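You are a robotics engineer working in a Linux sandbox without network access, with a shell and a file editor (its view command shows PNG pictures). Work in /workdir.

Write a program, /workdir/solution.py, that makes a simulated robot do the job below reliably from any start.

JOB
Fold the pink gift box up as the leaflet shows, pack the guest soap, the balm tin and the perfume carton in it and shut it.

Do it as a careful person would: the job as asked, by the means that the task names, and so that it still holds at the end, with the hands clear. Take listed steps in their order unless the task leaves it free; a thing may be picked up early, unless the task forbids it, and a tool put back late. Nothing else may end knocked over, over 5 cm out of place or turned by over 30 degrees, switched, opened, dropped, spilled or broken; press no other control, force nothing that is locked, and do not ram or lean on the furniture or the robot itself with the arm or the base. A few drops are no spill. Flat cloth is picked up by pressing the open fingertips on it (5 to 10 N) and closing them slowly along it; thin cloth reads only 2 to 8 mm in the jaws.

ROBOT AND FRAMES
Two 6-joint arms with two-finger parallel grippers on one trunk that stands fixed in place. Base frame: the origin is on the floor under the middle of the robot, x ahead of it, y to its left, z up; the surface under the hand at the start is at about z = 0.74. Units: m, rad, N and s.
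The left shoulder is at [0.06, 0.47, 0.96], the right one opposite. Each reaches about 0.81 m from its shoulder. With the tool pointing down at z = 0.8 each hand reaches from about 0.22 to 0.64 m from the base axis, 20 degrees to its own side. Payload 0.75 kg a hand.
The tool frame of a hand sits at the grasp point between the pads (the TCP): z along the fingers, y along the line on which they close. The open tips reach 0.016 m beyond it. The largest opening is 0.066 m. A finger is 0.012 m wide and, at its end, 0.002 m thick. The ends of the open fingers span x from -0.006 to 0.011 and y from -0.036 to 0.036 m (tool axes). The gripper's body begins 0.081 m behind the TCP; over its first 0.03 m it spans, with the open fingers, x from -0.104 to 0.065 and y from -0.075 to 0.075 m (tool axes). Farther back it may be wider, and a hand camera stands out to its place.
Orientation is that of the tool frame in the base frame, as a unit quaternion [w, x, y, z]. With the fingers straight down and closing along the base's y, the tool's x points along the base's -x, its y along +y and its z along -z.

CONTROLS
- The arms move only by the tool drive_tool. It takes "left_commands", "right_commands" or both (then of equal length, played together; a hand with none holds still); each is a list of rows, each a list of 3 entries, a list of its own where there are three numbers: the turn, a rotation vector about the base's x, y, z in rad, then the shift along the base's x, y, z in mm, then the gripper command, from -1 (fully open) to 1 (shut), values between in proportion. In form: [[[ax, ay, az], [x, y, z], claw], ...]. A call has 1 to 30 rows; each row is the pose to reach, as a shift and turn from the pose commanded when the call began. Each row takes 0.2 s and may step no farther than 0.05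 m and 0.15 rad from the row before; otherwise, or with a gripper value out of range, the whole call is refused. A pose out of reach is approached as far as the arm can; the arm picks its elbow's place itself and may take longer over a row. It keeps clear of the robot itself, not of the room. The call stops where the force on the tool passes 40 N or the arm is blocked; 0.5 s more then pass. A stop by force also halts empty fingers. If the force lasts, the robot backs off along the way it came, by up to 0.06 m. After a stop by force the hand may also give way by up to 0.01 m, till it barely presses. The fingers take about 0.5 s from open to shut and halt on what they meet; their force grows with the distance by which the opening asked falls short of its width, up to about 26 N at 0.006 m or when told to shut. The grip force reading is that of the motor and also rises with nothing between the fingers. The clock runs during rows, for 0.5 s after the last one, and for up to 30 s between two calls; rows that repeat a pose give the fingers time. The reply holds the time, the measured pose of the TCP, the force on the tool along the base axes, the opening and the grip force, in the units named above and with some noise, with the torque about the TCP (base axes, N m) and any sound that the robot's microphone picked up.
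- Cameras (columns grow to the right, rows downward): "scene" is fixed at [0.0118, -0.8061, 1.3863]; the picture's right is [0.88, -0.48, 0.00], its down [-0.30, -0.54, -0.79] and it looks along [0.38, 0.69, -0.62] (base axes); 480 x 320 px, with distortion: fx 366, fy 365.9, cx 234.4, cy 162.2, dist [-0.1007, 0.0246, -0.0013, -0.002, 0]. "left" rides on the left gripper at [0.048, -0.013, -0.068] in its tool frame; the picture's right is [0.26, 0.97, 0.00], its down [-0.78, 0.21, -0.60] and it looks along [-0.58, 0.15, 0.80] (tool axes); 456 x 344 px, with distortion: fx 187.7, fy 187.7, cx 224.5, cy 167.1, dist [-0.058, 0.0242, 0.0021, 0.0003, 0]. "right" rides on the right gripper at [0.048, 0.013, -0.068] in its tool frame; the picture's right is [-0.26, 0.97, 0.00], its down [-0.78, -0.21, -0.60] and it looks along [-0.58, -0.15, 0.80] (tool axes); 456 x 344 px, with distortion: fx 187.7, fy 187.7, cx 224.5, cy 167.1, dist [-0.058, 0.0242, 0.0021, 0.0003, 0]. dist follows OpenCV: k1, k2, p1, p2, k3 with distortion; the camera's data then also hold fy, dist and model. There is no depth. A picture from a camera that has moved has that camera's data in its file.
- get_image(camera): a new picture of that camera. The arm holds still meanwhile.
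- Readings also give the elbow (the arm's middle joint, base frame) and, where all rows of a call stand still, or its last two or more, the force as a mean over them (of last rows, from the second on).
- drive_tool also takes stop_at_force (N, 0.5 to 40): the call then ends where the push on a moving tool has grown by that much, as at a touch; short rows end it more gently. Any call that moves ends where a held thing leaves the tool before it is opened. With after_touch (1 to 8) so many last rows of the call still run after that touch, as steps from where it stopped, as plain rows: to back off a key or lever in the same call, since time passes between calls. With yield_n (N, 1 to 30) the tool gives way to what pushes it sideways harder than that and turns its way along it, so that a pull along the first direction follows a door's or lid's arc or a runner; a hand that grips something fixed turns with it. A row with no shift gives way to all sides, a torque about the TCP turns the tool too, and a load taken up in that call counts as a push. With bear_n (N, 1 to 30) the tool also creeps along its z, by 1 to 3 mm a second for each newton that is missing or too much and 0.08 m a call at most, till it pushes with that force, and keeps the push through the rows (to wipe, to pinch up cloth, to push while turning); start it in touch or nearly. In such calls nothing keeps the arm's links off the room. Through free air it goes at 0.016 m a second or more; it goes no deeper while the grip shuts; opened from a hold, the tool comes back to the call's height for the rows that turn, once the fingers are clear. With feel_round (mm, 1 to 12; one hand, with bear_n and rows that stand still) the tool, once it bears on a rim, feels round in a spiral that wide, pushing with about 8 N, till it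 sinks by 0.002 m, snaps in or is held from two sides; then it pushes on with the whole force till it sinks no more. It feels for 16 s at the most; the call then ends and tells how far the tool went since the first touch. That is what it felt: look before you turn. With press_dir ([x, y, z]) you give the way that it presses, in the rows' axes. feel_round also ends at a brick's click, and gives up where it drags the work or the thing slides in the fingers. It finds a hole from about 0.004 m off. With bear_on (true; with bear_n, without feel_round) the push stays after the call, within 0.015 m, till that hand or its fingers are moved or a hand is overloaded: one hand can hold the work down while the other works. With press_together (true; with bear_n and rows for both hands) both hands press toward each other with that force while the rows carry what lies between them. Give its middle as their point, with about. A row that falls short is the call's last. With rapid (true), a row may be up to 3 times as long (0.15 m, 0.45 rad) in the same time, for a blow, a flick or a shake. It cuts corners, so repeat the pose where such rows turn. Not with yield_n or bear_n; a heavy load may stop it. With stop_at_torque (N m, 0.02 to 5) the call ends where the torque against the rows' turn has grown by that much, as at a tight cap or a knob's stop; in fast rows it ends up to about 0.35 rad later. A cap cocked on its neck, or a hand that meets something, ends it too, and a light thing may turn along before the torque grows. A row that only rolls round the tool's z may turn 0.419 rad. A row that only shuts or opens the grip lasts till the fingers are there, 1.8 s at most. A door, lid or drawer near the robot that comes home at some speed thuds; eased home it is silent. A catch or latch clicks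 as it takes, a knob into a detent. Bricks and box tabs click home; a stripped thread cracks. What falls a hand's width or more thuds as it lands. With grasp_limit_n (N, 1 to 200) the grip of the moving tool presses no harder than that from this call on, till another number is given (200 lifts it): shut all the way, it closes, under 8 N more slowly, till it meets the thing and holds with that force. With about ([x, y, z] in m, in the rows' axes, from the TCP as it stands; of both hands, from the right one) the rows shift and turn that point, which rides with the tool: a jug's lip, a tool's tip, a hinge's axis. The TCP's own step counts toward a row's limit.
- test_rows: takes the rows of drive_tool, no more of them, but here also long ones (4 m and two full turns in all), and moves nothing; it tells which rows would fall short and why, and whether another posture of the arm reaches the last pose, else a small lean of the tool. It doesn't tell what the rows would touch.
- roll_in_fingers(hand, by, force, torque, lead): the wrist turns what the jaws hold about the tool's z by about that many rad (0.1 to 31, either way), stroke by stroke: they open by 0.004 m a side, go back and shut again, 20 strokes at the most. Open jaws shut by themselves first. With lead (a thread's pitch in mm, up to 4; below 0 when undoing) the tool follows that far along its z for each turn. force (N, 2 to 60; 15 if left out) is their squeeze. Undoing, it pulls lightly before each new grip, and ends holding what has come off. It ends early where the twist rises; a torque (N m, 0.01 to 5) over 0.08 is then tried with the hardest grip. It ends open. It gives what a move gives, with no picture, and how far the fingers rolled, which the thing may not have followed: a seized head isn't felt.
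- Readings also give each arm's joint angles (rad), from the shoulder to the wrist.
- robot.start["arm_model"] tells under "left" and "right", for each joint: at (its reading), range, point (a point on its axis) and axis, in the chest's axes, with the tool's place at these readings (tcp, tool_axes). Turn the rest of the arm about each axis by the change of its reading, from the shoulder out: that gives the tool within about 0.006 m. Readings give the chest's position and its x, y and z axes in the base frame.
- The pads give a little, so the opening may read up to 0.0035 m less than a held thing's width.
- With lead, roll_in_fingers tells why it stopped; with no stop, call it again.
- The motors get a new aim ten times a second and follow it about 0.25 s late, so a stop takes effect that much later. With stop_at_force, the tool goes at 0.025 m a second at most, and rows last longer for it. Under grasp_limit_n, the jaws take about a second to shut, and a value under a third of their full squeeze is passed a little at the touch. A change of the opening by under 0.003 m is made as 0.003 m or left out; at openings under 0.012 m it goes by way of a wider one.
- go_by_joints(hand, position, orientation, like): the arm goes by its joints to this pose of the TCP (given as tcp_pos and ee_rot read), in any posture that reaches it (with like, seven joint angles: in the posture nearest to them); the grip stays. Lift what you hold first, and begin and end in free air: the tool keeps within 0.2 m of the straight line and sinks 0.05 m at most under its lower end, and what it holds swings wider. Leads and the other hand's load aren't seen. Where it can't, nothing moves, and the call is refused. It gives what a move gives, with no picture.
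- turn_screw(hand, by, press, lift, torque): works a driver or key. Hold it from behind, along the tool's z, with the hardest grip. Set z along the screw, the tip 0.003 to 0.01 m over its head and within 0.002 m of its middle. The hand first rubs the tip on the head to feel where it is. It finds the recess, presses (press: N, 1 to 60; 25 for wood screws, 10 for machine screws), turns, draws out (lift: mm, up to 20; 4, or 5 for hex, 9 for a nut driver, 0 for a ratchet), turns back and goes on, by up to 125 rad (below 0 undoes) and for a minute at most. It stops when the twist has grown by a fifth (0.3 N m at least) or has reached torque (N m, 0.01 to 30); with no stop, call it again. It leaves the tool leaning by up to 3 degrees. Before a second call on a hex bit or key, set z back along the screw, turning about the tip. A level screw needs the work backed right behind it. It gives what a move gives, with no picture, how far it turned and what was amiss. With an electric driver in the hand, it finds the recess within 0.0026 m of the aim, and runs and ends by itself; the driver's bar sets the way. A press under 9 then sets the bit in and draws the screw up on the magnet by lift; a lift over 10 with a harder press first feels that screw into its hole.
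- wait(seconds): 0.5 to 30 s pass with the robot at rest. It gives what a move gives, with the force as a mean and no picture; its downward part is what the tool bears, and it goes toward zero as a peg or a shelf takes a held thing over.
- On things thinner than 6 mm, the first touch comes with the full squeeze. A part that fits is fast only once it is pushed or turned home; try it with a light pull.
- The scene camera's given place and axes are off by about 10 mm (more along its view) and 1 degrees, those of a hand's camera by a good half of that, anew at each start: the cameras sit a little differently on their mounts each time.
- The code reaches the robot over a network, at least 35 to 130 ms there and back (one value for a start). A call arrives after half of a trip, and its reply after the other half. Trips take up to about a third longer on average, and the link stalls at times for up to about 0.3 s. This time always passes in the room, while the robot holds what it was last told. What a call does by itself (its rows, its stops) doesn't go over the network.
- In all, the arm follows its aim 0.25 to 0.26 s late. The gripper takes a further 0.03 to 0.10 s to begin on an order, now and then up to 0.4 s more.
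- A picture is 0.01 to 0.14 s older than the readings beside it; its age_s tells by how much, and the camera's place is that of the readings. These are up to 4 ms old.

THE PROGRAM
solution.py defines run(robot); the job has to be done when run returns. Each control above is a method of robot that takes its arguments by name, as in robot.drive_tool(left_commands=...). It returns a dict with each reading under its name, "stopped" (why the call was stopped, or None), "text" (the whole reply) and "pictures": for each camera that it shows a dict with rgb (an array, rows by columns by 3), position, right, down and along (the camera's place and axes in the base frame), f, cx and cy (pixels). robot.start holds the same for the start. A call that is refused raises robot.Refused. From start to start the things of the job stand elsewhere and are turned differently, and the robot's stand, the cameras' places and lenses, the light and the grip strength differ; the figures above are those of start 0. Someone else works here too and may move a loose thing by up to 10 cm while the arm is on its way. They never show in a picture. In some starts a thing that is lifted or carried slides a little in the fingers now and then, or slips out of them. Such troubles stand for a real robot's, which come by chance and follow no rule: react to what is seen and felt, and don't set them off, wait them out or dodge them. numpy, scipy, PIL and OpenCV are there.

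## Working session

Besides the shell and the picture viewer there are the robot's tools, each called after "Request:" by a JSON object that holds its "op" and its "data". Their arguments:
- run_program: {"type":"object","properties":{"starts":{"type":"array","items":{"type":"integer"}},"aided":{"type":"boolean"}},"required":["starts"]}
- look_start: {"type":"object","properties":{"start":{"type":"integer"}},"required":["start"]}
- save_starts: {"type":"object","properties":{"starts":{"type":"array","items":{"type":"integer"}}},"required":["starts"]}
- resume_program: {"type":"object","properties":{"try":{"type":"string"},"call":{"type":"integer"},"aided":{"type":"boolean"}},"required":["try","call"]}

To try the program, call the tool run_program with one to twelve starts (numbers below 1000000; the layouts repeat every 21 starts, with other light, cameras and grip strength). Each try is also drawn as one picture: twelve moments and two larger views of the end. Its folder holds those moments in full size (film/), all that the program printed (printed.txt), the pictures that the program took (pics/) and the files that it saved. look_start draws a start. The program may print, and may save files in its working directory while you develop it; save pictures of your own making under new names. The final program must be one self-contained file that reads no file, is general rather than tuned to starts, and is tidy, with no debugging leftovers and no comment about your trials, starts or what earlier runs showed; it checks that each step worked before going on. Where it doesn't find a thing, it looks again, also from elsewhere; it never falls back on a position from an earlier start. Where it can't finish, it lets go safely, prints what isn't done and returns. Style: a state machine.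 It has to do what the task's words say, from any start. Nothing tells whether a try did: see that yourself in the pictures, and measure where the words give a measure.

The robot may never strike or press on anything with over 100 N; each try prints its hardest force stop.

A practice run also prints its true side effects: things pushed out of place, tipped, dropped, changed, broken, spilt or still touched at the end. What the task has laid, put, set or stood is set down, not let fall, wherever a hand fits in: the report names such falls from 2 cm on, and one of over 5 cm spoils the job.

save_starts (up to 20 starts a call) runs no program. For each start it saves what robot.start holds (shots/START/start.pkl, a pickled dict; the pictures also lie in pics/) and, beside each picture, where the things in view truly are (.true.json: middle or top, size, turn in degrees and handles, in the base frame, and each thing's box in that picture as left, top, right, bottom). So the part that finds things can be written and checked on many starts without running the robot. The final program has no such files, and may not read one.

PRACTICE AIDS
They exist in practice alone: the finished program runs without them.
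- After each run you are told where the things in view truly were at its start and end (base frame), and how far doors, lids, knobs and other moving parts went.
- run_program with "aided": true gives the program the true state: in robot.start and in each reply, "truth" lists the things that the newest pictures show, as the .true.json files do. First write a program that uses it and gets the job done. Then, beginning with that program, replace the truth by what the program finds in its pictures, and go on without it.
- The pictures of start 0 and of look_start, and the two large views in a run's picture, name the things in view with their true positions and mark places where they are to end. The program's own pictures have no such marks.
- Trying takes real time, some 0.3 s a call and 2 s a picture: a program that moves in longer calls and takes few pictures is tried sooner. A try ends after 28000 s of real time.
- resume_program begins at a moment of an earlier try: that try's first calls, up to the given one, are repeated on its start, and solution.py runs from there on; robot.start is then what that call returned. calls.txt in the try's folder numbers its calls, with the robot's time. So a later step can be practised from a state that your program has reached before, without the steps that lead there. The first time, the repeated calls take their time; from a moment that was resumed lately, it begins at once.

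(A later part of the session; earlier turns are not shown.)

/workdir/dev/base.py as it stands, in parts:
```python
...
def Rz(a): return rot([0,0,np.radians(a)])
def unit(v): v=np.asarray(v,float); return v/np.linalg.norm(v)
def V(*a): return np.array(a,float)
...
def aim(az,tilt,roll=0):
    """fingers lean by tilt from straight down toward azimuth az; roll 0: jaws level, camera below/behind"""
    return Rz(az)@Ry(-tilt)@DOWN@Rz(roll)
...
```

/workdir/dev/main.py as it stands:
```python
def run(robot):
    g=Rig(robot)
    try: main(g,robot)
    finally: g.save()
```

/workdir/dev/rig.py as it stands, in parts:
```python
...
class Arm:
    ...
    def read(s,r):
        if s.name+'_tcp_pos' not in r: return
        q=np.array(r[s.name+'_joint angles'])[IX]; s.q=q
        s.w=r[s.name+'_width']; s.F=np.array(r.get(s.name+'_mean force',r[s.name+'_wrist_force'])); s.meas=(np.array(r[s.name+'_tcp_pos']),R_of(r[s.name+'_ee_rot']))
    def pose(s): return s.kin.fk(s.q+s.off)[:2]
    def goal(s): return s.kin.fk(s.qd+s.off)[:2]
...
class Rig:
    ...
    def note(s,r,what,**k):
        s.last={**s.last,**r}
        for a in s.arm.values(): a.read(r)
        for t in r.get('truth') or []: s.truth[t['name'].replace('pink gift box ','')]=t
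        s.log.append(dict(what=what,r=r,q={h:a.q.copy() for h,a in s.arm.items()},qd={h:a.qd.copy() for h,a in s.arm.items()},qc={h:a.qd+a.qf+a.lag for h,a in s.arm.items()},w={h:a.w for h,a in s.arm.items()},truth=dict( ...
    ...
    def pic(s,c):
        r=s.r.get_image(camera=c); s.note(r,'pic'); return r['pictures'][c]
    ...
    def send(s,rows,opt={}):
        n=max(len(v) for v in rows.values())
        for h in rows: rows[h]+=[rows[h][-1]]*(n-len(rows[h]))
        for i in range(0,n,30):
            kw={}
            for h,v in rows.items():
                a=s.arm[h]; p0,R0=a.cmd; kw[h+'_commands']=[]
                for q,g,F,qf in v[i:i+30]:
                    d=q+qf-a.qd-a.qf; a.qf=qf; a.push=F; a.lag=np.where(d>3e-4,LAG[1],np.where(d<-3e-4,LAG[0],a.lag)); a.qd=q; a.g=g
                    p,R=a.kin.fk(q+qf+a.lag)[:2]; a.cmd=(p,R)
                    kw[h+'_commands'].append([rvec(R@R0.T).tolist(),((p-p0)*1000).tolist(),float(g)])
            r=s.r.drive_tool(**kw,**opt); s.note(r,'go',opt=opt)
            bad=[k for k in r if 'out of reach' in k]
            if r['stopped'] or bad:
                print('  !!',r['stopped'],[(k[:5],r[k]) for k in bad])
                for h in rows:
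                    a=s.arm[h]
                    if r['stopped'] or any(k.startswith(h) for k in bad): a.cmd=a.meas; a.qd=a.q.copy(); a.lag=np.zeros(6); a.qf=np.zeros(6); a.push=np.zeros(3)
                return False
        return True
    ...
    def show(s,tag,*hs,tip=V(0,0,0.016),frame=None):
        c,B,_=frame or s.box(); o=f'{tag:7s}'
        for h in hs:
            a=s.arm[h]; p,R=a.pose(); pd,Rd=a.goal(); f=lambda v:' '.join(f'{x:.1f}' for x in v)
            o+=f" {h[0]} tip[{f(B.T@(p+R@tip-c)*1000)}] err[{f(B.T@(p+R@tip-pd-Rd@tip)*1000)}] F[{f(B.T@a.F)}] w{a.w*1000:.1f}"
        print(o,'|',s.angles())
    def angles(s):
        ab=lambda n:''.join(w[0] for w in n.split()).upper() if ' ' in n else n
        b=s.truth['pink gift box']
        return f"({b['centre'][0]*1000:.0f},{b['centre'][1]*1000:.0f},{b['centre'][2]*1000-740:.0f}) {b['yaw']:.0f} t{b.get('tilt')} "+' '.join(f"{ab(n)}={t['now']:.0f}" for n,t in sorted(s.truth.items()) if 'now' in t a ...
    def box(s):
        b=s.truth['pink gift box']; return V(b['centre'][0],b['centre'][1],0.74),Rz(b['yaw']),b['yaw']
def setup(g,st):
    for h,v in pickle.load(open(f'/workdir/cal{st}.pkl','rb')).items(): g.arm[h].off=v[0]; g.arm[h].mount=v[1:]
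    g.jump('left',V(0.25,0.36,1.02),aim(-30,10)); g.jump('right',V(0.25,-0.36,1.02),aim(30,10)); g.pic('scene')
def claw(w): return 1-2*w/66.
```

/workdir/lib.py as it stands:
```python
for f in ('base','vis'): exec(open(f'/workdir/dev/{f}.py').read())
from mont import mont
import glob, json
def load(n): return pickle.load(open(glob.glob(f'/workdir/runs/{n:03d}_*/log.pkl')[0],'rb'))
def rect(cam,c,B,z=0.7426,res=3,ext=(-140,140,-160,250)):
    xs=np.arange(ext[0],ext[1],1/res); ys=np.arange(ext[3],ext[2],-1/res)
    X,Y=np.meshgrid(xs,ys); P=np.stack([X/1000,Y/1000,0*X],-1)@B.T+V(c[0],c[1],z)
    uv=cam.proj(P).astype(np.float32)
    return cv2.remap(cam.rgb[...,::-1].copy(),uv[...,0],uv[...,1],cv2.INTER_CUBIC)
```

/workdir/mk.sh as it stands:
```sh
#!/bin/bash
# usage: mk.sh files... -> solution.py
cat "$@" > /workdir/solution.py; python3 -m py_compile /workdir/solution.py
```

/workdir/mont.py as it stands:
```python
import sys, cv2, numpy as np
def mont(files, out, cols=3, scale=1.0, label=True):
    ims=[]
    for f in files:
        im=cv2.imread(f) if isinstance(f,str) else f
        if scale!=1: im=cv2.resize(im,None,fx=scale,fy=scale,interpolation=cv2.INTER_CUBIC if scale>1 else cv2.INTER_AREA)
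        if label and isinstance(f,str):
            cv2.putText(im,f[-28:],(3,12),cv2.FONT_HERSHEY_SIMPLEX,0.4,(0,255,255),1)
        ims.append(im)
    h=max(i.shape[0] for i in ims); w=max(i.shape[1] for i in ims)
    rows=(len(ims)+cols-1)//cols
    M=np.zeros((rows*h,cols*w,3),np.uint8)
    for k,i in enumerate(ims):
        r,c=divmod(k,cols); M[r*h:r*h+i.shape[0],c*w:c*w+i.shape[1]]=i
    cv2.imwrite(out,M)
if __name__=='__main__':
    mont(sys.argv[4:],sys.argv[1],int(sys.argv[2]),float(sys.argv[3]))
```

View /workdir/view/a.png

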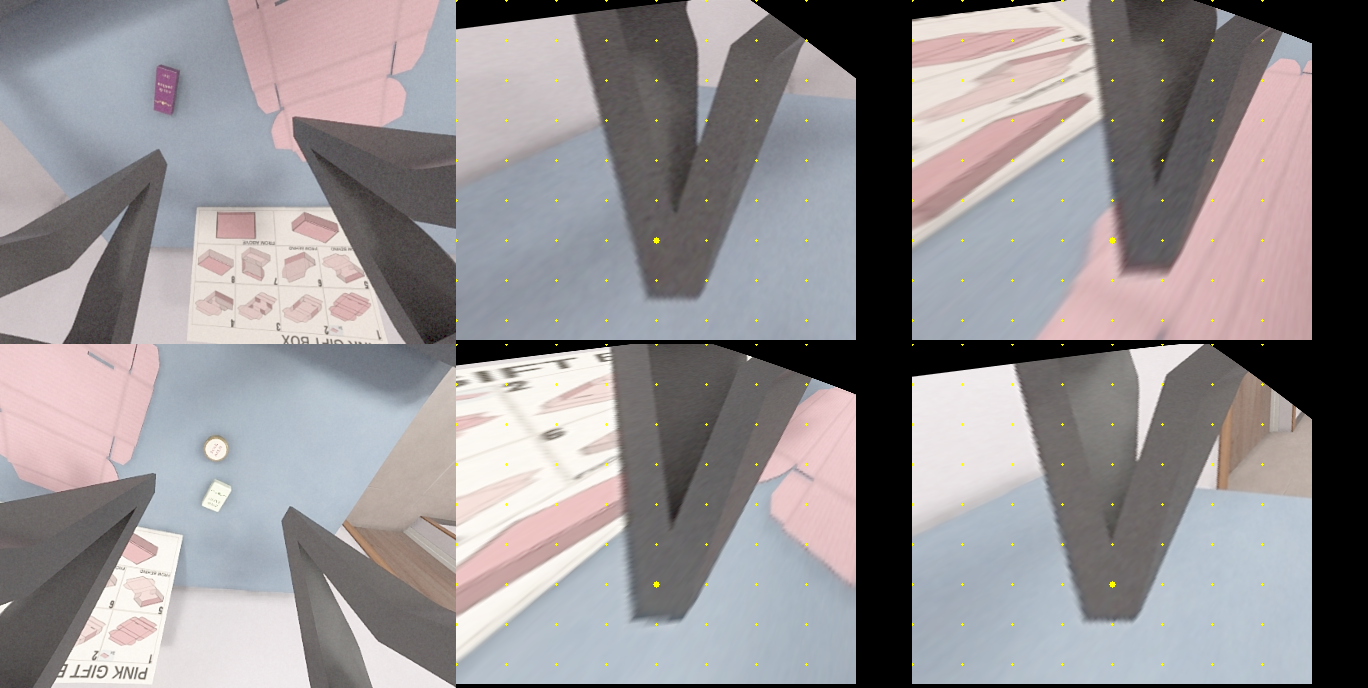

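```bash
cd /workdir && cat > dev/ops.py <<'E'
HAND={1:'right',-1:'left'}
def cs(a): return np.cos(np.radians(a)),np.sin(np.radians(a))
class Ops:
    def __init__(o,g): o.g=g; o.look()
    def look(o): o.c,o.B,o.yaw=o.g.box()
    def W(o,s,p,ori,w=0,F=(0,0,0),fin=0):
        """s: mirror; p tip in box mm; ori=(az,tilt,roll) in box frame; fin: -1/0/1 which finger along tool y"""
        m=V(s,1,1); az,t,r=ori; R=o.B@aim(az if s>0 else 180-az,t,r*s)
        tip=V(0,s*fin*(w/2+1),16)/1000; o.tip=tip
        return (o.c+o.B@(m*p)/1000-R@tip,R,claw(w),o.B@(m*F))
    def go(o,s,way,step=0.02,tag=None,**k):
        r=o.g.go(step=step,**{HAND[s]:way},**k)
        if tag: o.g.show(tag,HAND[s],tip=o.tip,frame=(o.c,o.B,0))
        return r
    def tipat(o,s):
        p,R=o.g.arm[HAND[s]].pose(); return V(s,1,1)*(o.B.T@(p+R@o.tip-o.c))*1000
    def up(o,s,dz):
        p,R=o.g.arm[HAND[s]].goal(); o.go(s,[(p,R),(p+V(0,0,dz/1000),R)])
    def hold(o,s,x=50,y=0,ori=(150,30,0),f=25):
        o.go(s,o.W(s,V(x,y,60),ori)); o.go(s,[o.W(s,V(x,y,7),ori),o.W(s,V(x,y,7),ori,F=(0,0,-f))],0.008)
    def drag(o,c,yaw):
        o.look(); c0=o.c.copy(); y0=o.yaw; way={}
        for s in(1,-1):
            R=aim(60*s,25); P=lambda t:c0+(c-c0)*t+Rz(y0+(yaw-y0)*t)@V(s*0.075,0,0.007)-R@V(0,0,0.016)
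            o.g.go(**{HAND[s]:(P(0)+V(0,0,0.03),R,1)})
            way[HAND[s]]=[(P(0),R,1),(P(0),R,1,V(0,0,-8))]+[(P(t),R,1,V(0,0,-8)+3*unit(P(t)-P(t-0.01))) for t in np.linspace(0,1,11)]+[(P(1),R,1,V(0,0,-8)),(P(1),R,1),(P(1)+V(0,0,0.05),R,1)]
        o.g.go(step=0.01,**way); o.g.show('drag'); o.look()
    def rim(o,s,hx,y,depth,amax,name):
        w=66; ori=(180,45,90); fin=1
        W=lambda p,F=(0,0,0),ori=ori:o.W(s,V(*p),ori,w,F,fin)
        def arc(a,r,f,ft=0,ori=ori):
            c,n=cs(a); return W((hx+r*c,y,0.6+r*n),-f*V(c,0,n)+ft*V(-n,0,c),ori)
        e=hx+depth
        o.go(s,[W((e+6,y,60)),W((e+6,y,20))])
        for k in range(4):
            o.go(s,[W((e+4,y,1)),W((e+4,y,0.6),(0,0,-4)),W((e,y,0.6),(-10,0,-4))],0.008,'push')
            if o.tipat(s)[0]<e-5: break
            o.go(s,[arc(a,depth,10) for a in (0,10,20,30)],0.004,'a30')
            o.go(s,[arc(30,depth+9,0)],tag='rel')
        O=lambda a:(180,np.interp(a,[0,50,110],[45,45,25]),90)
        for am in amax:
            way=[arc(a,depth*0.7,0,1.5+a/60,O(a)) for a in np.linspace(30,am,10)]
            o.go(s,way,0.008,'to%d'%am)
            o.go(s,[x[:3] for x in way[::-1]][:-1],0.015,'off')
        o.go(s,W((e+10,y,60)),tag='out')
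    def ear(o,s,e,al,bmax):
        c,n=cs(al); u=V(c,0,n); nn=V(-n,0,c); ori=(180,10,90)
        def W(b,r=33,f=0,rho=22):
            cb,sb=cs(b); d=V(0,e,0)*cb+nn*sb; t=-V(0,e,0)*sb+nn*cb
            return o.W(s,V(86.5,e*53.3,1.5)+rho*u+r*d-9*t,ori,0,f*t)
        o.go(s,[W(-20,rho=65),W(-20)])
        for bm in bmax:
            o.go(s,[W(b,f=1) for b in np.linspace(0 if bm==bmax[0] else 60,bm,10)],0.012,'ear%d'%bm)
            o.go(s,[W(b) for b in np.linspace(bm,50,5)],tag='off')
        o.go(s,W(50,rho=65))
E
cat > dev/e8.py <<'E'
def main(g,robot):
    setup(g,13); o=Ops(g); o.drag(V(0.35,0,0.74),-90)
    o.hold(-1); o.rim(1,86.5,0,41.3,(90,120,133),'right side')
    g.note(robot.wait(seconds=20),'wait'); g.show('wait')
    al=g.truth['right side']['now']
    o.ear(1,-1,al,(90,130,160)); o.ear(1,1,al,(170,))
    o.up(-1,60); o.look(); o.go(-1,o.W(-1,V(140,0,70),(180,45,90),66)); o.hold(1); o.rim(-1,86.5,0,41.3,(142,),'left side')
    al=g.truth['left side']['now']
    o.ear(-1,-1,al,(160,)); o.ear(-1,1,al,(160,))
    g.note(robot.wait(seconds=20),'wait'); g.show('wait')
    g.pic('right'); g.pic('left'); g.pic('scene')
E
./mk.sh dev/base.py dev/rig.py dev/ops.py dev/e8.py dev/main.py; python3 -c "
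from lib import *
print(aim(180,45,90)[:,1])"
```

```text
[-0.7071  0.      0.7071]
```

```bash
cd /workdir && sed -i 's/ori=(180,45,90); fin=1/ori=(180,45,90); fin=-1/' dev/ops.py && ./mk.sh dev/base.py dev/rig.py dev/ops.py dev/e8.py dev/main.py
```

```text
(no output)
```

Request:
{"op": "run_program", "data": {"starts": [13], "aided": true}}

```text
start 13: the program ran to its end; ended at 170 s after 62 calls; force stops 2, the hardest at 56 N; side effects: gb box is still touched; picture: runs/015_start13/film.png
truly, at the start (base frame, m): pink gift box middle [0.314, -0.008, 0.741], turned -85.0 degrees; guest soap middle [0.447, 0.28, 0.749], turned -50.0 degrees; pink gift box inside top [0.316, -0.008, 0.743], turned -85.0 degrees; balm tin middle [0.615, 0.125, 0.749], turned 126.0 degrees; perfume carton middle [0.336, -0.278, 0.75], turned -123.0 degrees; pink gift box right side middle [0.323, -0.114, 0.741], turned to 0.0 degrees (shut 90.0, open 0.0); pink gift box right back ear middle [0.399, -0.108, 0.741], turned to 0.0 degrees (shut 90.0, open 0.0); pink gift box right front ear middle [0.245, -0.121, 0.741], turned to -0.0 degrees (shut 90.0, open 0.0); pink gift box left side middle [0.305, 0.099, 0.741], turned to 0.0 degrees (shut 90.0, open 0.0); pink gift box right lid wing middle [0.473, -0.091, 0.741], turned to 0.0 degrees (shut 90.0, open 0.0); pink gift box back wall middle [0.391, -0.001, 0.741], turned to -0.0 degrees (shut 90.0, open 0.0); pink gift box left back ear middle [0.381, 0.105, 0.741], turned to 0.0 degrees (shut 90.0, open 0.0); pink gift box front wall middle [0.237, -0.014, 0.741], turned to -0.0 degrees (shut 90.0, open 0.0); pink gift box wall top middle [0.213, -0.016, 0.741], turned to -0.0 degrees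 (shut 90.0, open 0.0); pink gift box left front ear middle [0.226, 0.092, 0.741], turned to -0.0 degrees (shut 90.0, open 0.0); pink gift box inner wall middle [0.19, -0.018, 0.741], turned to -0.0 degrees (shut 90.0, open 0.0)
truly, at the end (base frame, m): pink gift box middle [0.343, -0.004, 0.741], turned -89.0 degrees; guest soap middle [0.447, 0.28, 0.749], turned -50.0 degrees; pink gift box inside top [0.344, -0.004, 0.743], turned -89.0 degrees; balm tin middle [0.615, 0.125, 0.749], turned 126.0 degrees; perfume carton middle [0.336, -0.278, 0.75], turned -123.0 degrees; pink gift box right side middle [0.345, -0.111, 0.742], turned to 0.0 degrees (shut 90.0, open 0.0); pink gift box left back ear middle [0.417, 0.104, 0.742], turned to 0.0 degrees (shut 90.0, open 0.0); pink gift box right front ear middle [0.266, -0.113, 0.742], turned to 0.0 degrees (shut 90.0, open 0.0); pink gift box left lid wing middle [0.492, 0.096, 0.742], turned to 0.0 degrees (shut 90.0, open 0.0); pink gift box front wall middle [0.265, -0.006, 0.742], turned to 0.0 degrees (shut 90.0, open 0.0); pink gift box right back ear middle [0.422, -0.109, 0.742], turned to 0.1 degrees (shut 90.0, open 0.0); pink gift box back wall middle [0.42, -0.002, 0.742], turned to 0.0 degrees (shut 90.0, open 0.0); pink gift box wall top middle [0.242, -0.006, 0.742], turned to -0.0 degrees (shut 90.0, open 0.0); pink gift box left side middle [0.34, 0.103, 0.742], turned to 0.0 degrees (shut 90.0, open 0.0); pink gift box inner wall middle [0.218, -0.007, 0.742], turned to -0.0 degrees (shut 90.0, open 0.0); pink gift box lid middle [0.492, -0.001, 0.742], turned to -0.0 degrees (shut 90.0, open 0.0)
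truly, parts that move: pink gift box right side turns from 90 (shut) to 0 (open) degrees: 0 at the start, 0 to 0.3 on the way, 0 at the end; pink gift box right back ear turns from 90 (shut) to 0 (open) degrees: 0 at the start, 0 to 0.1 on the way, 0.1 at the end; pink gift box right front ear turns from 90 (shut) to 0 (open) degrees: -0 at the start, -0 to -0 on the way, 0 at the end; pink gift box left side turns from 90 (shut) to 0 (open) degrees: 0 at the start, 0 to 0 on the way, 0 at the end; pink gift box right lid wing turns from 90 (shut) to 0 (open) degrees: 0 at the start, 0 to 0 on the way, 0 at the end; pink gift box back wall turns from 90 (shut) to 0 (open) degrees: -0 at the start, -0 to -0 on the way, 0 at the end; pink gift box left back ear turns from 90 (shut) to 0 (open) degrees: 0 at the start, 0 to 0 on the way, 0 at the end; pink gift box front wall turns from 90 (shut) to 0 (open) degrees: -0 at the start, -0 to -0 on the way, 0 at the end
9] err[-7.8 -5.5 2.4] F[4.8 -4.5 2.5] w65.6 | (343,-3,1) -89 t0 
off     r tip[109.1 1.2 18.3] err[-0.6 1.2 0.4] F[-1.1 0.4 2.7] w65.6 | (343,-3,1) -89 t0 
to120   r tip[67.1 -6.1 25.7] err[-5.0 -6.1 0.0] F[6.2 -4.9 2.5] w65.6 | (343,-3,1) -89 t0 
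off     r tip[108.9 0.9 18.5] err[0.2 0.9 -0.6] F[-1.5 0.5 3.1] w65.6 | (343,-3,1) -89 t0 
to133   r tip[62.5 -4.3 20.0] err[-4.3 -4.3 -1.8] F[6.3 -5.7 2.2] w65.6 | (343,-3,1) -89 t0 
off     r tip[107.6 -0.1 19.6] err[-0.5 -0.1 -0.1] F[-1.3 0.0 2.3] w65.6 | (343,-3,1) -89 t0 
out     r tip[137.2 1.1 61.9] err[-0.6 1.1 1.9] F[-4.1 6.2 -6.3] w65.6 | (343,-3,1) -89 t0 
wait    | (343,-3,1) -89 t0 
  !! stopped in row 9 (right hand): the force on the tool passed its limit at 56 N (the readings are from after the stop); the commanded pose is now the measured one []
ear90   r tip[109.2 -55.3 40.8] err[0.7 7.0 6.3] F[5.6 -4.7 2.1] w0.0 | (343,-3,1) -89 t0 
off     r tip[107.7 -77.9 27.3] err[-0.8 3.5 6.3] F[-0.9 1.2 2.1] w0.0 | (343,-3,1) -89 t0 
ear130  r tip[108.4 -31.5 38.4] err[-0.1 7.5 5.9] F[4.3 -5.1 2.0] w0.0 | (343,-3,1) -89 t0 
off     r tip[108.2 -77.2 28.2] err[-0.3 4.2 7.2] F[-1.6 1.2 3.2] w0.0 | (343,-3,1) -89 t0 
ear160  r tip[107.4 -21.0 25.9] err[-1.1 4.3 4.6] F[4.3 -4.1 2.6] w0.0 | (343,-3,1) -89 t0 
off     r tip[107.7 -79.4 26.9] err[-0.8 2.0 5.9] F[-1.6 0.4 2.3] w0.0 | (343,-3,1) -89 t0 
  !! stopped in row 10 (right hand): the force on the tool passed its limit at 40 N (the readings are from after the stop); the commanded pose is now the measured one []
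ear170  r tip[104.3 23.3 23.0] err[-4.2 0.9 6.9] F[-0.9 0.2 3.2] w0.0 | (343,-3,1) -89 t0 
off     r tip[105.3 85.6 28.0] err[-3.2 4.2 7.0] F[6.1 -7.4 2.4] w0.0 | (343,-3,1) -89 t0 
push    l tip[-84.9 2.9 40.7] err[42.9 2.9 40.1] F[-4.4 -5.3 2.2] w65.9 | (343,-4,1) -89 t0 
to142   l tip[-40.2 16.5 56.0] err[23.5 16.5 37.6] F[-11.4 -5.7 5.2] w65.6 | (343,-4,1) -89 t0 
off     l tip[-84.6 18.1 53.7] err[23.2 18.1 33.6] F[3.6 2.8 -0.6] w65.9 | (343,-4,1) -89 t0 
out     l tip[-112.5 21.8 99.2] err[25.3 21.8 39.2] F[7.0 5.3 -4.3] w65.9 | (343,-4,1) -89 t0 
ear160  l tip[-86.3 -4.2 58.3] err[22.2 21.2 37.0] F[-6.6 -5.0 2.8] w0.0 | (343,-4,1) -89 t0 
off     l tip[-82.9 -63.0 59.7] err[25.6 18.4 38.7] F[2.3 2.2 2.4] w0.0 | (343,-4,1) -89 t0 
ear160  l tip[-85.9 42.2 53.9] err[22.6 16.8 32.7] F[4.5 4.2 0.8] w0.0 | (343,-4,1) -89 t0 
off     l tip[-85.2 100.8 60.1] err[23.3 19.3 39.1] F[-7.9 -7.1 0.9] w0.0 | (343,-4,1) -89 t0 
wait    | (343,-4,1) -89 t0
```

```bash
cd /workdir && head -16 runs/015_start13/printed.txt | cut -c1-200; python3 - <<'E'
from lib import *
for st in (4,13,7):
  for h,v in pickle.load(open(f'cal{st}.pkl','rb')).items(): print(st,h,np.degrees(v[0]),v[2]*1000)
E
```

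```text
drag    | (343,-4,2) -89 t0 
push    r tip[125.0 -6.2 -2.3] err[-2.8 -6.2 -2.9] F[15.3 -4.6 3.6] w65.9 | (343,-4,1) -89 t0 
a30     r tip[104.7 -16.6 22.4] err[-17.6 -16.6 1.1] F[0.7 -0.3 -5.6] w65.6 | (343,-3,1) -89 t0 
rel     r tip[129.1 0.8 28.0] err[-0.9 0.8 2.2] F[-4.7 4.6 -6.4] w65.6 | (343,-3,1) -89 t0 
push    r tip[125.0 -5.1 -0.9] err[-2.8 -5.1 -1.5] F[16.7 -3.7 5.8] w65.9 | (343,-3,1) -89 t0 
a30     r tip[104.6 -17.2 21.9] err[-17.6 -17.2 0.7] F[0.1 -0.7 -5.1] w65.6 | (343,-3,1) -89 t0 
rel     r tip[130.7 1.3 28.2] err[0.6 1.3 2.5] F[-5.1 5.2 -6.1] w65.6 | (343,-3,1) -89 t0 
push    r tip[124.5 -5.8 -0.5] err[-3.3 -5.8 -1.1] F[16.7 -6.3 7.7] w65.9 | (343,-3,1) -89 t0 
a30     r tip[106.5 -17.1 21.8] err[-15.8 -17.1 0.6] F[1.0 0.9 -6.0] w65.6 | (343,-3,1) -89 t0 
rel     r tip[129.4 0.3 27.8] err[-0.7 0.3 2.0] F[-4.3 5.3 -7.0] w65.6 | (343,-3,1) -89 t0 
push    r tip[124.4 -5.9 -0.2] err[-3.4 -5.9 -0.8] F[15.6 -5.9 8.3] w65.9 | (343,-3,1) -89 t0 
a30     r tip[106.9 -18.0 23.7] err[-15.4 -18.0 2.4] F[-0.2 -0.8 -5.7] w65.6 | (343,-3,1) -89 t0 
rel     r tip[130.7 1.7 29.0] err[0.6 1.7 3.3] F[-4.6 4.9 -6.1] w65.6 | (343,-3,1) -89 t0 
to90    r tip[78.7 -5.5 31.9] err[-7.8 -5.5 2.4] F[4.8 -4.5 2.5] w65.6 | (343,-3,1) -89 t0 
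off     r tip[109.1 1.2 18.3] err[-0.6 1.2 0.4] F[-1.1 0.4 2.7] w65.6 | (343,-3,1) -89 t0 
to120   r tip[67.1 -6.1 25.7] err[-5.0 -6.1 0.0] F[6.2 -4.9 2.5] w65.6 | (343,-3,1) -89 t0 
4 right [-1.3661 -0.4336  0.6395  4.1174 -0.8469  0.9352] [ 46.7588  10.2883 -64.3839]
4 left [ 0.2834  0.1333 -0.0844 -0.696  -0.3082 -0.1996] [ 44.7723 -14.4847 -72.3879]
13 right [-0.3691  1.5741 -1.2966 -2.3195  2.4617  0.5186] [ 46.622   12.1074 -68.0206]
13 left [ 1.1466  0.621  -0.9167 -4.1499  0.9677 -0.3034] [ 52.1425  -3.5995 -72.9198]
7 right [-0.9615  0.1145 -0.4623  1.8482  1.3426  1.69  ] [ 43.5093  10.1911 -65.8005]
7 left [-0.5598  1.3824 -1.3872 -0.2879  1.7318  0.7192] [ 51.2501 -10.4951 -64.9157]
```

```bash
cd /workdir
python3 - <<'E'
import re
s=open('/workdir/dev/rig.py').read()
s=s.replace("                for h in rows:\n                    a=s.arm[h]\n                    if r['stopped']","                for h in s.arm:\n                    a=s.arm[h]\n                    if r['stopped']")
s=s.replace("r['stopped'],[(k","(r['stopped'] or '')[:90],[(k")
open('/workdir/dev/rig.py','w').write(s)
s=open('/workdir/dev/ops.py').read()
i=s.index("    def rim("); j=s.index("    def ear(")
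s=s[:i]+'''    def prise(o,s,hx,y,depth,lift=33):
        w=depth+14; A=lambda z,t,w,f=0:o.W(s,V(hx-6,y,z),(180,t,90),w,(0,0,-f),1)
        shut=lambda x:(x[0],x[1],1,x[3]); t0=np.degrees(2.6/(depth+6))
        o.go(s,[A(70,t0,w),A(20,t0,w)]); o.go(s,[A(3,t0,w),A(3,t0,w,15)],0.008,'A')
        x=shut(A(3,t0,depth+5,15)); o.go(s,[x]*4,0.002,'shut',opt=dict(grasp_limit_n=10))
        w=o.g.arm[HAND[s]].w*1000
        o.go(s,[shut(A(3,t,w,15)) for t in np.linspace(t0,t0-lift,8)],0.01,'lift')
        o.go(s,[A(3,t0-lift,w+12,5)]*3+[A(25,t0-lift,w+12)],tag='rel',opt=dict(grasp_limit_n=200))
    def rim(o,s,hx,y,depth,amax):
        w=60; ori=(180,42,90); fin=-1
        W=lambda p,F=(0,0,0),ori=ori:o.W(s,V(*p),ori,w,F,fin)
        def arc(a,r,f,ft=0,ori=ori):
            c,n=cs(a); return W((hx+r*c,y,0.6+r*n),-f*V(c,0,n)+ft*V(-n,0,c),ori)
        e=hx+depth
        o.go(s,[W((e+10,y,40)),W((e+6,y,15))])
        o.go(s,[W((e+4,y,0)),W((e+4,y,0),(0,0,-3)),W((e-10,y,0),(-4,0,-2))],0.005,'push')
        O=lambda a:(180,np.interp(a,[0,50,110],[42,42,25]),90)
        for am in amax:
            way=[arc(a,depth*0.7,0,1.5+a/60,O(a)) for a in np.linspace(20,am,10)]
            o.go(s,way,0.008,'to%d'%am)
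            o.go(s,[x[:3] for x in way[::-1]][:-1],0.015); o.g.show('off')
        o.go(s,W((e+10,y,60)))
'''+s[j:]
open('/workdir/dev/ops.py','w').write(s)
E
cat > dev/e8.py <<'E'
def main(g,robot):
    setup(g,13); o=Ops(g); o.drag(V(0.35,0,0.74),-90)
    o.go(-1,o.W(-1,V(200,0,90),(150,30,0)))
    o.prise(1,86.5,0,41.3); o.look(); o.go(1,o.W(1,V(140,0,70),(180,42,90),60))
    o.hold(-1); o.rim(1,86.5,0,41.3,(90,120,133))
    g.note(robot.wait(seconds=20),'wait'); g.show('wait')
    al=g.truth['right side']['now']
    if al<50: return
    o.ear(1,-1,al,(90,130,160)); o.ear(1,1,al,(170,))
    g.note(robot.wait(seconds=20),'wait'); g.show('wait')
E
./mk.sh dev/base.py dev/rig.py dev/ops.py dev/e8.py dev/main.py
```

```text
(no output)
```

Request:
{"op": "run_program", "data": {"starts": [13], "aided": true}}

```text
start 13: the program ran to its end; ended at 81 s after 25 calls; force stops 0; side effects: gb box is still touched; picture: runs/016_start13/film.png
truly, at the start (base frame, m): pink gift box middle [0.314, -0.008, 0.741], turned -85.0 degrees; guest soap middle [0.447, 0.28, 0.749], turned -50.0 degrees; pink gift box inside top [0.316, -0.008, 0.743], turned -85.0 degrees; balm tin middle [0.615, 0.125, 0.749], turned 126.0 degrees; perfume carton middle [0.336, -0.278, 0.75], turned -123.0 degrees; pink gift box right side middle [0.323, -0.114, 0.741], turned to 0.0 degrees (shut 90.0, open 0.0); pink gift box right back ear middle [0.399, -0.108, 0.741], turned to 0.0 degrees (shut 90.0, open 0.0); pink gift box right front ear middle [0.245, -0.121, 0.741], turned to -0.0 degrees (shut 90.0, open 0.0); pink gift box left side middle [0.305, 0.099, 0.741], turned to 0.0 degrees (shut 90.0, open 0.0); pink gift box right lid wing middle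 [0.473, -0.091, 0.741], turned to 0.0 degrees (shut 90.0, open 0.0); pink gift box back wall middle [0.391, -0.001, 0.741], turned to -0.0 degrees (shut 90.0, open 0.0); pink gift box left back ear middle [0.381, 0.105, 0.741], turned to 0.0 degrees (shut 90.0, open 0.0); pink gift box front wall middle [0.237, -0.014, 0.741], turned to -0.0 degrees (shut 90.0, open 0.0); pink gift box wall top middle [0.213, -0.016, 0.741], turned to -0.0 degrees (shut 90.0, open 0.0); pink gift box left front ear middle [0.226, 0.092, 0.741], turned to -0.0 degrees (shut 90.0, open 0.0); pink gift box inner wall middle [0.19, -0.018, 0.741], turned to -0.0 degrees (shut 90.0, open 0.0)
truly, at the end (base frame, m): pink gift box middle [0.348, 0.004, 0.741], turned -86.0 degrees; guest soap middle [0.447, 0.28, 0.749], turned -50.0 degrees; pink gift box inside top [0.35, 0.004, 0.743], turned -86.0 degrees; balm tin middle [0.615, 0.125, 0.749], turned 126.0 degrees; perfume carton middle [0.336, -0.278, 0.75], turned -123.0 degrees; pink gift box left side middle [0.341, 0.111, 0.742], turned to 0.0 degrees (shut 90.0, open 0.0); pink gift box right side middle [0.355, -0.099, 0.755], turned to 39.0 degrees (shut 90.0, open 0.0); pink gift box left front ear middle [0.262, 0.105, 0.742], turned to 0.0 degrees (shut 90.0, open 0.0); pink gift box front wall middle [0.271, -0.002, 0.742], turned to 0.0 degrees (shut 90.0, open 0.0); pink gift box left back ear middle [0.417, 0.116, 0.742], turned to 0.0 degrees (shut 90.0, open 0.0); pink gift box back wall middle [0.425, 0.009, 0.742], turned to 0.0 degrees (shut 90.0, open 0.0); pink gift box right front ear middle [0.277, -0.104, 0.754], turned to 0.0 degrees (shut 90.0, open 0.0); pink gift box wall top middle [0.247, -0.003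, 0.742], turned to -0.0 degrees (shut 90.0, open 0.0); pink gift box right back ear middle [0.432, -0.093, 0.754], turned to 0.0 degrees (shut 90.0, open 0.0); pink gift box inner wall middle [0.224, -0.005, 0.742], turned to -0.0 degrees (shut 90.0, open 0.0); pink gift box left lid wing middle [0.493, 0.111, 0.742], turned to 0.0 degrees (shut 90.0, open 0.0)
truly, parts that move: pink gift box right side turns from 90 (shut) to 0 (open) degrees: 0 at the start, 0 to 90.2 on the way, 39 at the end; pink gift box right back ear turns from 90 (shut) to 0 (open) degrees: 0 at the start, 0 to 0 on the way, 0 at the end; pink gift box right front ear turns from 90 (shut) to 0 (open) degrees: -0 at the start, -0 to -0 on the way, 0 at the end; pink gift box left side turns from 90 (shut) to 0 (open) degrees: 0 at the start, 0 to 0 on the way, 0 at the end; pink gift box right lid wing turns from 90 (shut) to 0 (open) degrees: 0 at the start, 0 to 0 on the way, 0 at the end; pink gift box back wall turns from 90 (shut) to 0 (open) degrees: -0 at the start, -0 to -0 on the way, 0 at the end; pink gift box left back ear turns from 90 (shut) to 0 (open) degrees: 0 at the start, 0 to 0 on the way, 0 at the end; pink gift box front wall turns from 90 (shut) to 0 (open) degrees: -0 at the start, -0 to 0.1 on the way, 0 at the end
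drag    | (342,-3,2) -89 t0 
A       r tip[82.6 -0.9 -1.8] err[2.1 -0.9 -4.8] F[-2.4 2.2 16.2] w55.7 | (342,-3,1) -89 t0 
shut    r tip[83.9 -1.1 -1.9] err[3.4 -1.1 -4.9] F[5.3 -3.8 13.6] w43.2 | (342,-5,1) -89 t0 
lift    r tip[80.6 -2.2 -6.7] err[0.1 -2.2 -9.7] F[6.8 -4.1 7.6] w23.7 | (342,-6,1) -88 t0 RS=4
rel     r tip[81.8 0.6 23.2] err[1.3 0.6 -1.8] F[-4.7 2.2 -5.5] w54.7 | (345,1,2) -89 t0 RS=4
push    r tip[125.7 -2.3 -2.7] err[7.9 -2.3 -2.7] F[20.9 -11.2 13.2] w60.8 | (345,1,1) -88 t0 RS=2
to90    r tip[82.6 6.2 38.6] err[-3.9 6.2 9.1] F[7.1 -2.8 7.9] w59.2 | (348,4,1) -86 t0 RS=90
off     | (348,4,1) -86 t0 RS=24
to120   r tip[63.7 -7.2 27.8] err[-8.4 -7.2 2.2] F[3.1 -2.1 1.5] w59.8 | (348,4,1) -86 t0 RS=55
off     | (348,4,1) -86 t0 RS=30
to133   r tip[61.0 -5.9 20.9] err[-5.8 -5.9 -0.8] F[6.0 -4.6 2.5] w59.8 | (348,4,1) -86 t0 RS=39
off     | (348,4,1) -86 t0 RS=32
wait    | (348,4,1) -86 t0 RS=39
```

```bash
cd /workdir && cat > dev/e9.py <<'E'
def prise(o,s,hx,y,depth,S,N,steps,dz=2.6):
    w=depth+14; A=lambda z,t,w,f=0:o.W(s,V(hx-5,y,z),(180,t,90),w,(0,0,-f),1)
    shut=lambda x:(x[0],x[1],1,x[3]); t0=np.degrees(dz/(depth+5))
    o.go(s,[A(70,t0,w),A(20,t0,w)]); o.go(s,[A(3,t0,w),A(3,t0,w,N)],0.008)
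    x=shut(A(3,t0,depth+5,N)); o.go(s,[x]*4,0.002,'shut',opt=dict(grasp_limit_n=S))
    w=o.g.arm[HAND[s]].w*1000
    for t in steps: o.go(s,shut(A(3,t0-t,w,N)),0.02,turn=0.14); print(t,o.g.arm[HAND[s]].w*1000,o.g.angles())
    o.go(s,[A(3,t0-t,w+12,5)]*3+[A(25,t0-t,w+12)],opt=dict(grasp_limit_n=200)); o.g.show('rel'); o.go(s,A(60,t0,w+12)); o.look()
def main(g,robot):
    setup(g,13); o=Ops(g); o.drag(V(0.33,0,0.74),-90)
    o.go(-1,o.W(-1,V(230,0,90),(150,30,0)))
    prise(o,1,86.5,0,41.3,18,22,(6,12,18,24,30))
    prise(o,1,82.3,160,32.7,18,22,(30,))
    o.go(1,o.W(1,V(230,0,90),(150,30,0)))
    prise(o,-1,86.5,0,41.3,200,25,(10,20,30))
    prise(o,-1,82.3,160,32.7,10,15,(30,))
E
./mk.sh dev/base.py dev/rig.py dev/ops.py dev/e9.py dev/main.py
```

```text
(no output)
```

Request:
{"op": "run_program", "data": {"starts": [13], "aided": true}}

```text
start 13: the program crashed; ended at 42 s after 20 calls; force stops 0; side effects: gb box right dust is still touched; picture: runs/017_start13/film.png
truly, at the start (base frame, m): pink gift box middle [0.314, -0.008, 0.741], turned -85.0 degrees; guest soap middle [0.447, 0.28, 0.749], turned -50.0 degrees; pink gift box inside top [0.316, -0.008, 0.743], turned -85.0 degrees; balm tin middle [0.615, 0.125, 0.749], turned 126.0 degrees; perfume carton middle [0.336, -0.278, 0.75], turned -123.0 degrees; pink gift box right side middle [0.323, -0.114, 0.741], turned to 0.0 degrees (shut 90.0, open 0.0); pink gift box right back ear middle [0.399, -0.108, 0.741], turned to 0.0 degrees (shut 90.0, open 0.0); pink gift box right front ear middle [0.245, -0.121, 0.741], turned to -0.0 degrees (shut 90.0, open 0.0); pink gift box left side middle [0.305, 0.099, 0.741], turned to 0.0 degrees (shut 90.0, open 0.0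); pink gift box right lid wing middle [0.473, -0.091, 0.741], turned to 0.0 degrees (shut 90.0, open 0.0); pink gift box back wall middle [0.391, -0.001, 0.741], turned to -0.0 degrees (shut 90.0, open 0.0); pink gift box left back ear middle [0.381, 0.105, 0.741], turned to 0.0 degrees (shut 90.0, open 0.0); pink gift box front wall middle [0.237, -0.014, 0.741], turned to -0.0 degrees (shut 90.0, open 0.0); pink gift box wall top middle [0.213, -0.016, 0.741], turned to -0.0 degrees (shut 90.0, open 0.0); pink gift box left front ear middle [0.226, 0.092, 0.741], turned to -0.0 degrees (shut 90.0, open 0.0); pink gift box inner wall middle [0.19, -0.018, 0.741], turned to -0.0 degrees (shut 90.0, open 0.0)
truly, at the end (base frame, m): pink gift box middle [0.33, 0.0, 0.742], turned -88.0 degrees; guest soap middle [0.447, 0.28, 0.749], turned -50.0 degrees; pink gift box inside top [0.331, 0.0, 0.743], turned -88.0 degrees; balm tin middle [0.615, 0.125, 0.749], turned 126.0 degrees; perfume carton middle [0.336, -0.278, 0.75], turned -123.0 degrees; pink gift box right lid wing middle [0.484, -0.093, 0.742], turned to 2.2 degrees (shut 90.0, open 0.0); pink gift box right back ear middle [0.409, -0.105, 0.743], turned to 0.1 degrees (shut 90.0, open 0.0); pink gift box lid middle [0.479, 0.004, 0.741], turned to 0.0 degrees (shut 90.0, open 0.0); pink gift box lid flap middle [0.546, 0.006, 0.741], turned to 0.1 degrees (shut 90.0, open 0.0); pink gift box back wall middle [0.407, 0.002, 0.742], turned to -0.1 degrees (shut 90.0, open 0.0); pink gift box right side middle [0.332, -0.107, 0.743], turned to 5.2 degrees (shut 90.0, open 0.0); pink gift box left side middle [0.327, 0.107, 0.742], turned to 0.0 degrees (shut 90.0, open 0.0); pink gift box left front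 ear middle [0.248, 0.105, 0.742], turned to 0.0 degrees (shut 90.0, open 0.0); pink gift box left back ear middle [0.403, 0.109, 0.742], turned to 0.0 degrees (shut 90.0, open 0.0); pink gift box left lid wing middle [0.478, 0.101, 0.742], turned to 0.0 degrees (shut 90.0, open 0.0); pink gift box right front ear middle [0.254, -0.109, 0.743], turned to 0.0 degrees (shut 90.0, open 0.0)
truly, parts that move: pink gift box right side turns from 90 (shut) to 0 (open) degrees: 0 at the start, 0 to 24.3 on the way, 5.2 at the end; pink gift box right back ear turns from 90 (shut) to 0 (open) degrees: 0 at the start, 0 to 0.1 on the way, 0.1 at the end; pink gift box right front ear turns from 90 (shut) to 0 (open) degrees: -0 at the start, -0 to -0 on the way, 0 at the end; pink gift box left side turns from 90 (shut) to 0 (open) degrees: 0 at the start, 0 to 0 on the way, 0 at the end; pink gift box right lid wing turns from 90 (shut) to 0 (open) degrees: 0 at the start, 0 to 2.2 on the way, 2.2 at the end; pink gift box back wall turns from 90 (shut) to 0 (open) degrees: -0 at the start, -0.1 to -0 on the way, -0.1 at the end; pink gift box left back ear turns from 90 (shut) to 0 (open) degrees: 0 at the start, 0 to 0 on the way, 0 at the end; pink gift box front wall turns from 90 (shut) to 0 (open) degrees: -0 at the start, -0 to -0 on the way, 0 at the end
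drag    | (326,-5,2) -87 t0 
shut    r tip[85.6 -0.7 -1.4] err[4.1 -0.7 -4.4] F[7.7 -5.2 21.6] w38.4 | (325,-8,2) -87 t0 
6 38.1 (325,-8,1) -87 t0 RS=6
12 38.1 (325,-8,1) -87 t0 RS=12
18 38.1 (325,-7,1) -87 t0 RS=18
24 37.8 (325,-7,1) -87 t0 RS=24
  !! stopped in row 1 (right hand): the held thing left the tool; the commanded pose is now the []
30 7.7 (326,-13,2) -88 t0 RS=5
rel     | (329,-2,2) -88 t0 RS=5
shut    r tip[85.3 159.0 -3.5] err[8.0 -1.0 -6.5] F[10.0 -9.6 16.4] w29.4 | (330,0,2) -88 t0 RLW=2 RS=5
Traceback (most recent call last):
  File "solution.py", line 199, in run
    try: main(g,robot)
         ~~~~^^^^^^^^^
  File "solution.py", line 193, in main
    prise(o,1,82.3,160,32.7,18,22,(30,))
    ~~~~~^^^^^^^^^^^^^^^^^^^^^^^^^^^^^^^
  File "solution.py", line 187, in prise
    for t in steps: o.go(s,shut(A(3,t0-t,w,N)),0.02,turn=0.14); print(t,o.g.arm[HAND[s]].w*1000,o.g.angles())
                    ~~~~^^^^^^^^^^^^^^^^^^^^^^^^^^^^^^^^^^^^^^
  File "solution.py", line 133, in go
    r=o.g.go(step=step,**{HAND[s]:way},**k)
  File "solution.py", line 105, in go
    return s.send({h:s.arm[h].plan(w if isinstance(w,list) else [w],step,turn) for h,w in ways.items()},opt)
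                     ~~~~~~~~~~~~~^^^^^^^^^^^^^^^^^^^^^^^^^^^^^^^^^^^^^^^^^^^^
  File "solution.py", line 62, in plan
    if e>2e-3: raise Exception(f'{s.name} unreachable {p} {e} {q}')
               ^^^^^^^^^^^^^^^^^^^^^^^^^^^^^^^^^^^^^^^^^^^^^^^^^^^^
Exception: right unreachable [ 0.4918 -0.0807  0.7643] 0.025932659685658173 [ 0.7734  1.2217  0.4331 -0.1417  1.5776  0.7461]
```

```bash
cd /workdir
cat > dev/e9.py <<'E'
def main(g,robot):
    setup(g,ST(g)); o=Ops(g); o.drag(V(0.33,-0.02,0.74),-90)
    o.go(1,o.W(1,V(160,0,70),(180,30,90),40)); o.hold(-1); s=1; hx=86.5; depth=41.3; e=hx+depth; y=0
    ang=lambda:round(g.truth['right side']['now'])
    for tilt in (0,12,25):
      for f in (5,9,15):
        o.look(); ori=(180,tilt,90)
        W=lambda p,F=(0,0,0):o.W(s,V(*p),ori,40,F,-1)
        def arc(a,r,f,ft=0):
            c,n=cs(a); return W((hx+r*c,y,0.3+r*n),-f*V(c,0,n)+ft*V(-n,0,c))
        o.go(s,[W((e+5,y,15))])
        o.go(s,[W((e+4,y,0)),W((e+4,y,0),(0,0,-8)),W((e+4,y,0),(0,0,-3)),W((e,y,0),(-f,0,-3))],0.008); t0=o.tipat(s)
        o.go(s,[arc(a,depth,f,a/8) for a in (0,6,12)],0.004); t1=o.tipat(s); a1=ang()
        g.note(robot.wait(seconds=3),'wait'); a2=ang()
        print(tilt,f,t0.round(1),t1.round(1),a1,a2,end=' ')
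        o.go(s,[arc(12,depth+9,0)]); print(ang())
E
cat >> dev/rig.py <<'E'
def ST(g):
    c=g.truth['pink gift box']['centre']; return {335:4,314:13,358:7}[round(c[0]*1000)]
E
./mk.sh dev/base.py dev/rig.py dev/ops.py dev/e9.py dev/main.py
```

```text
(no output)
```

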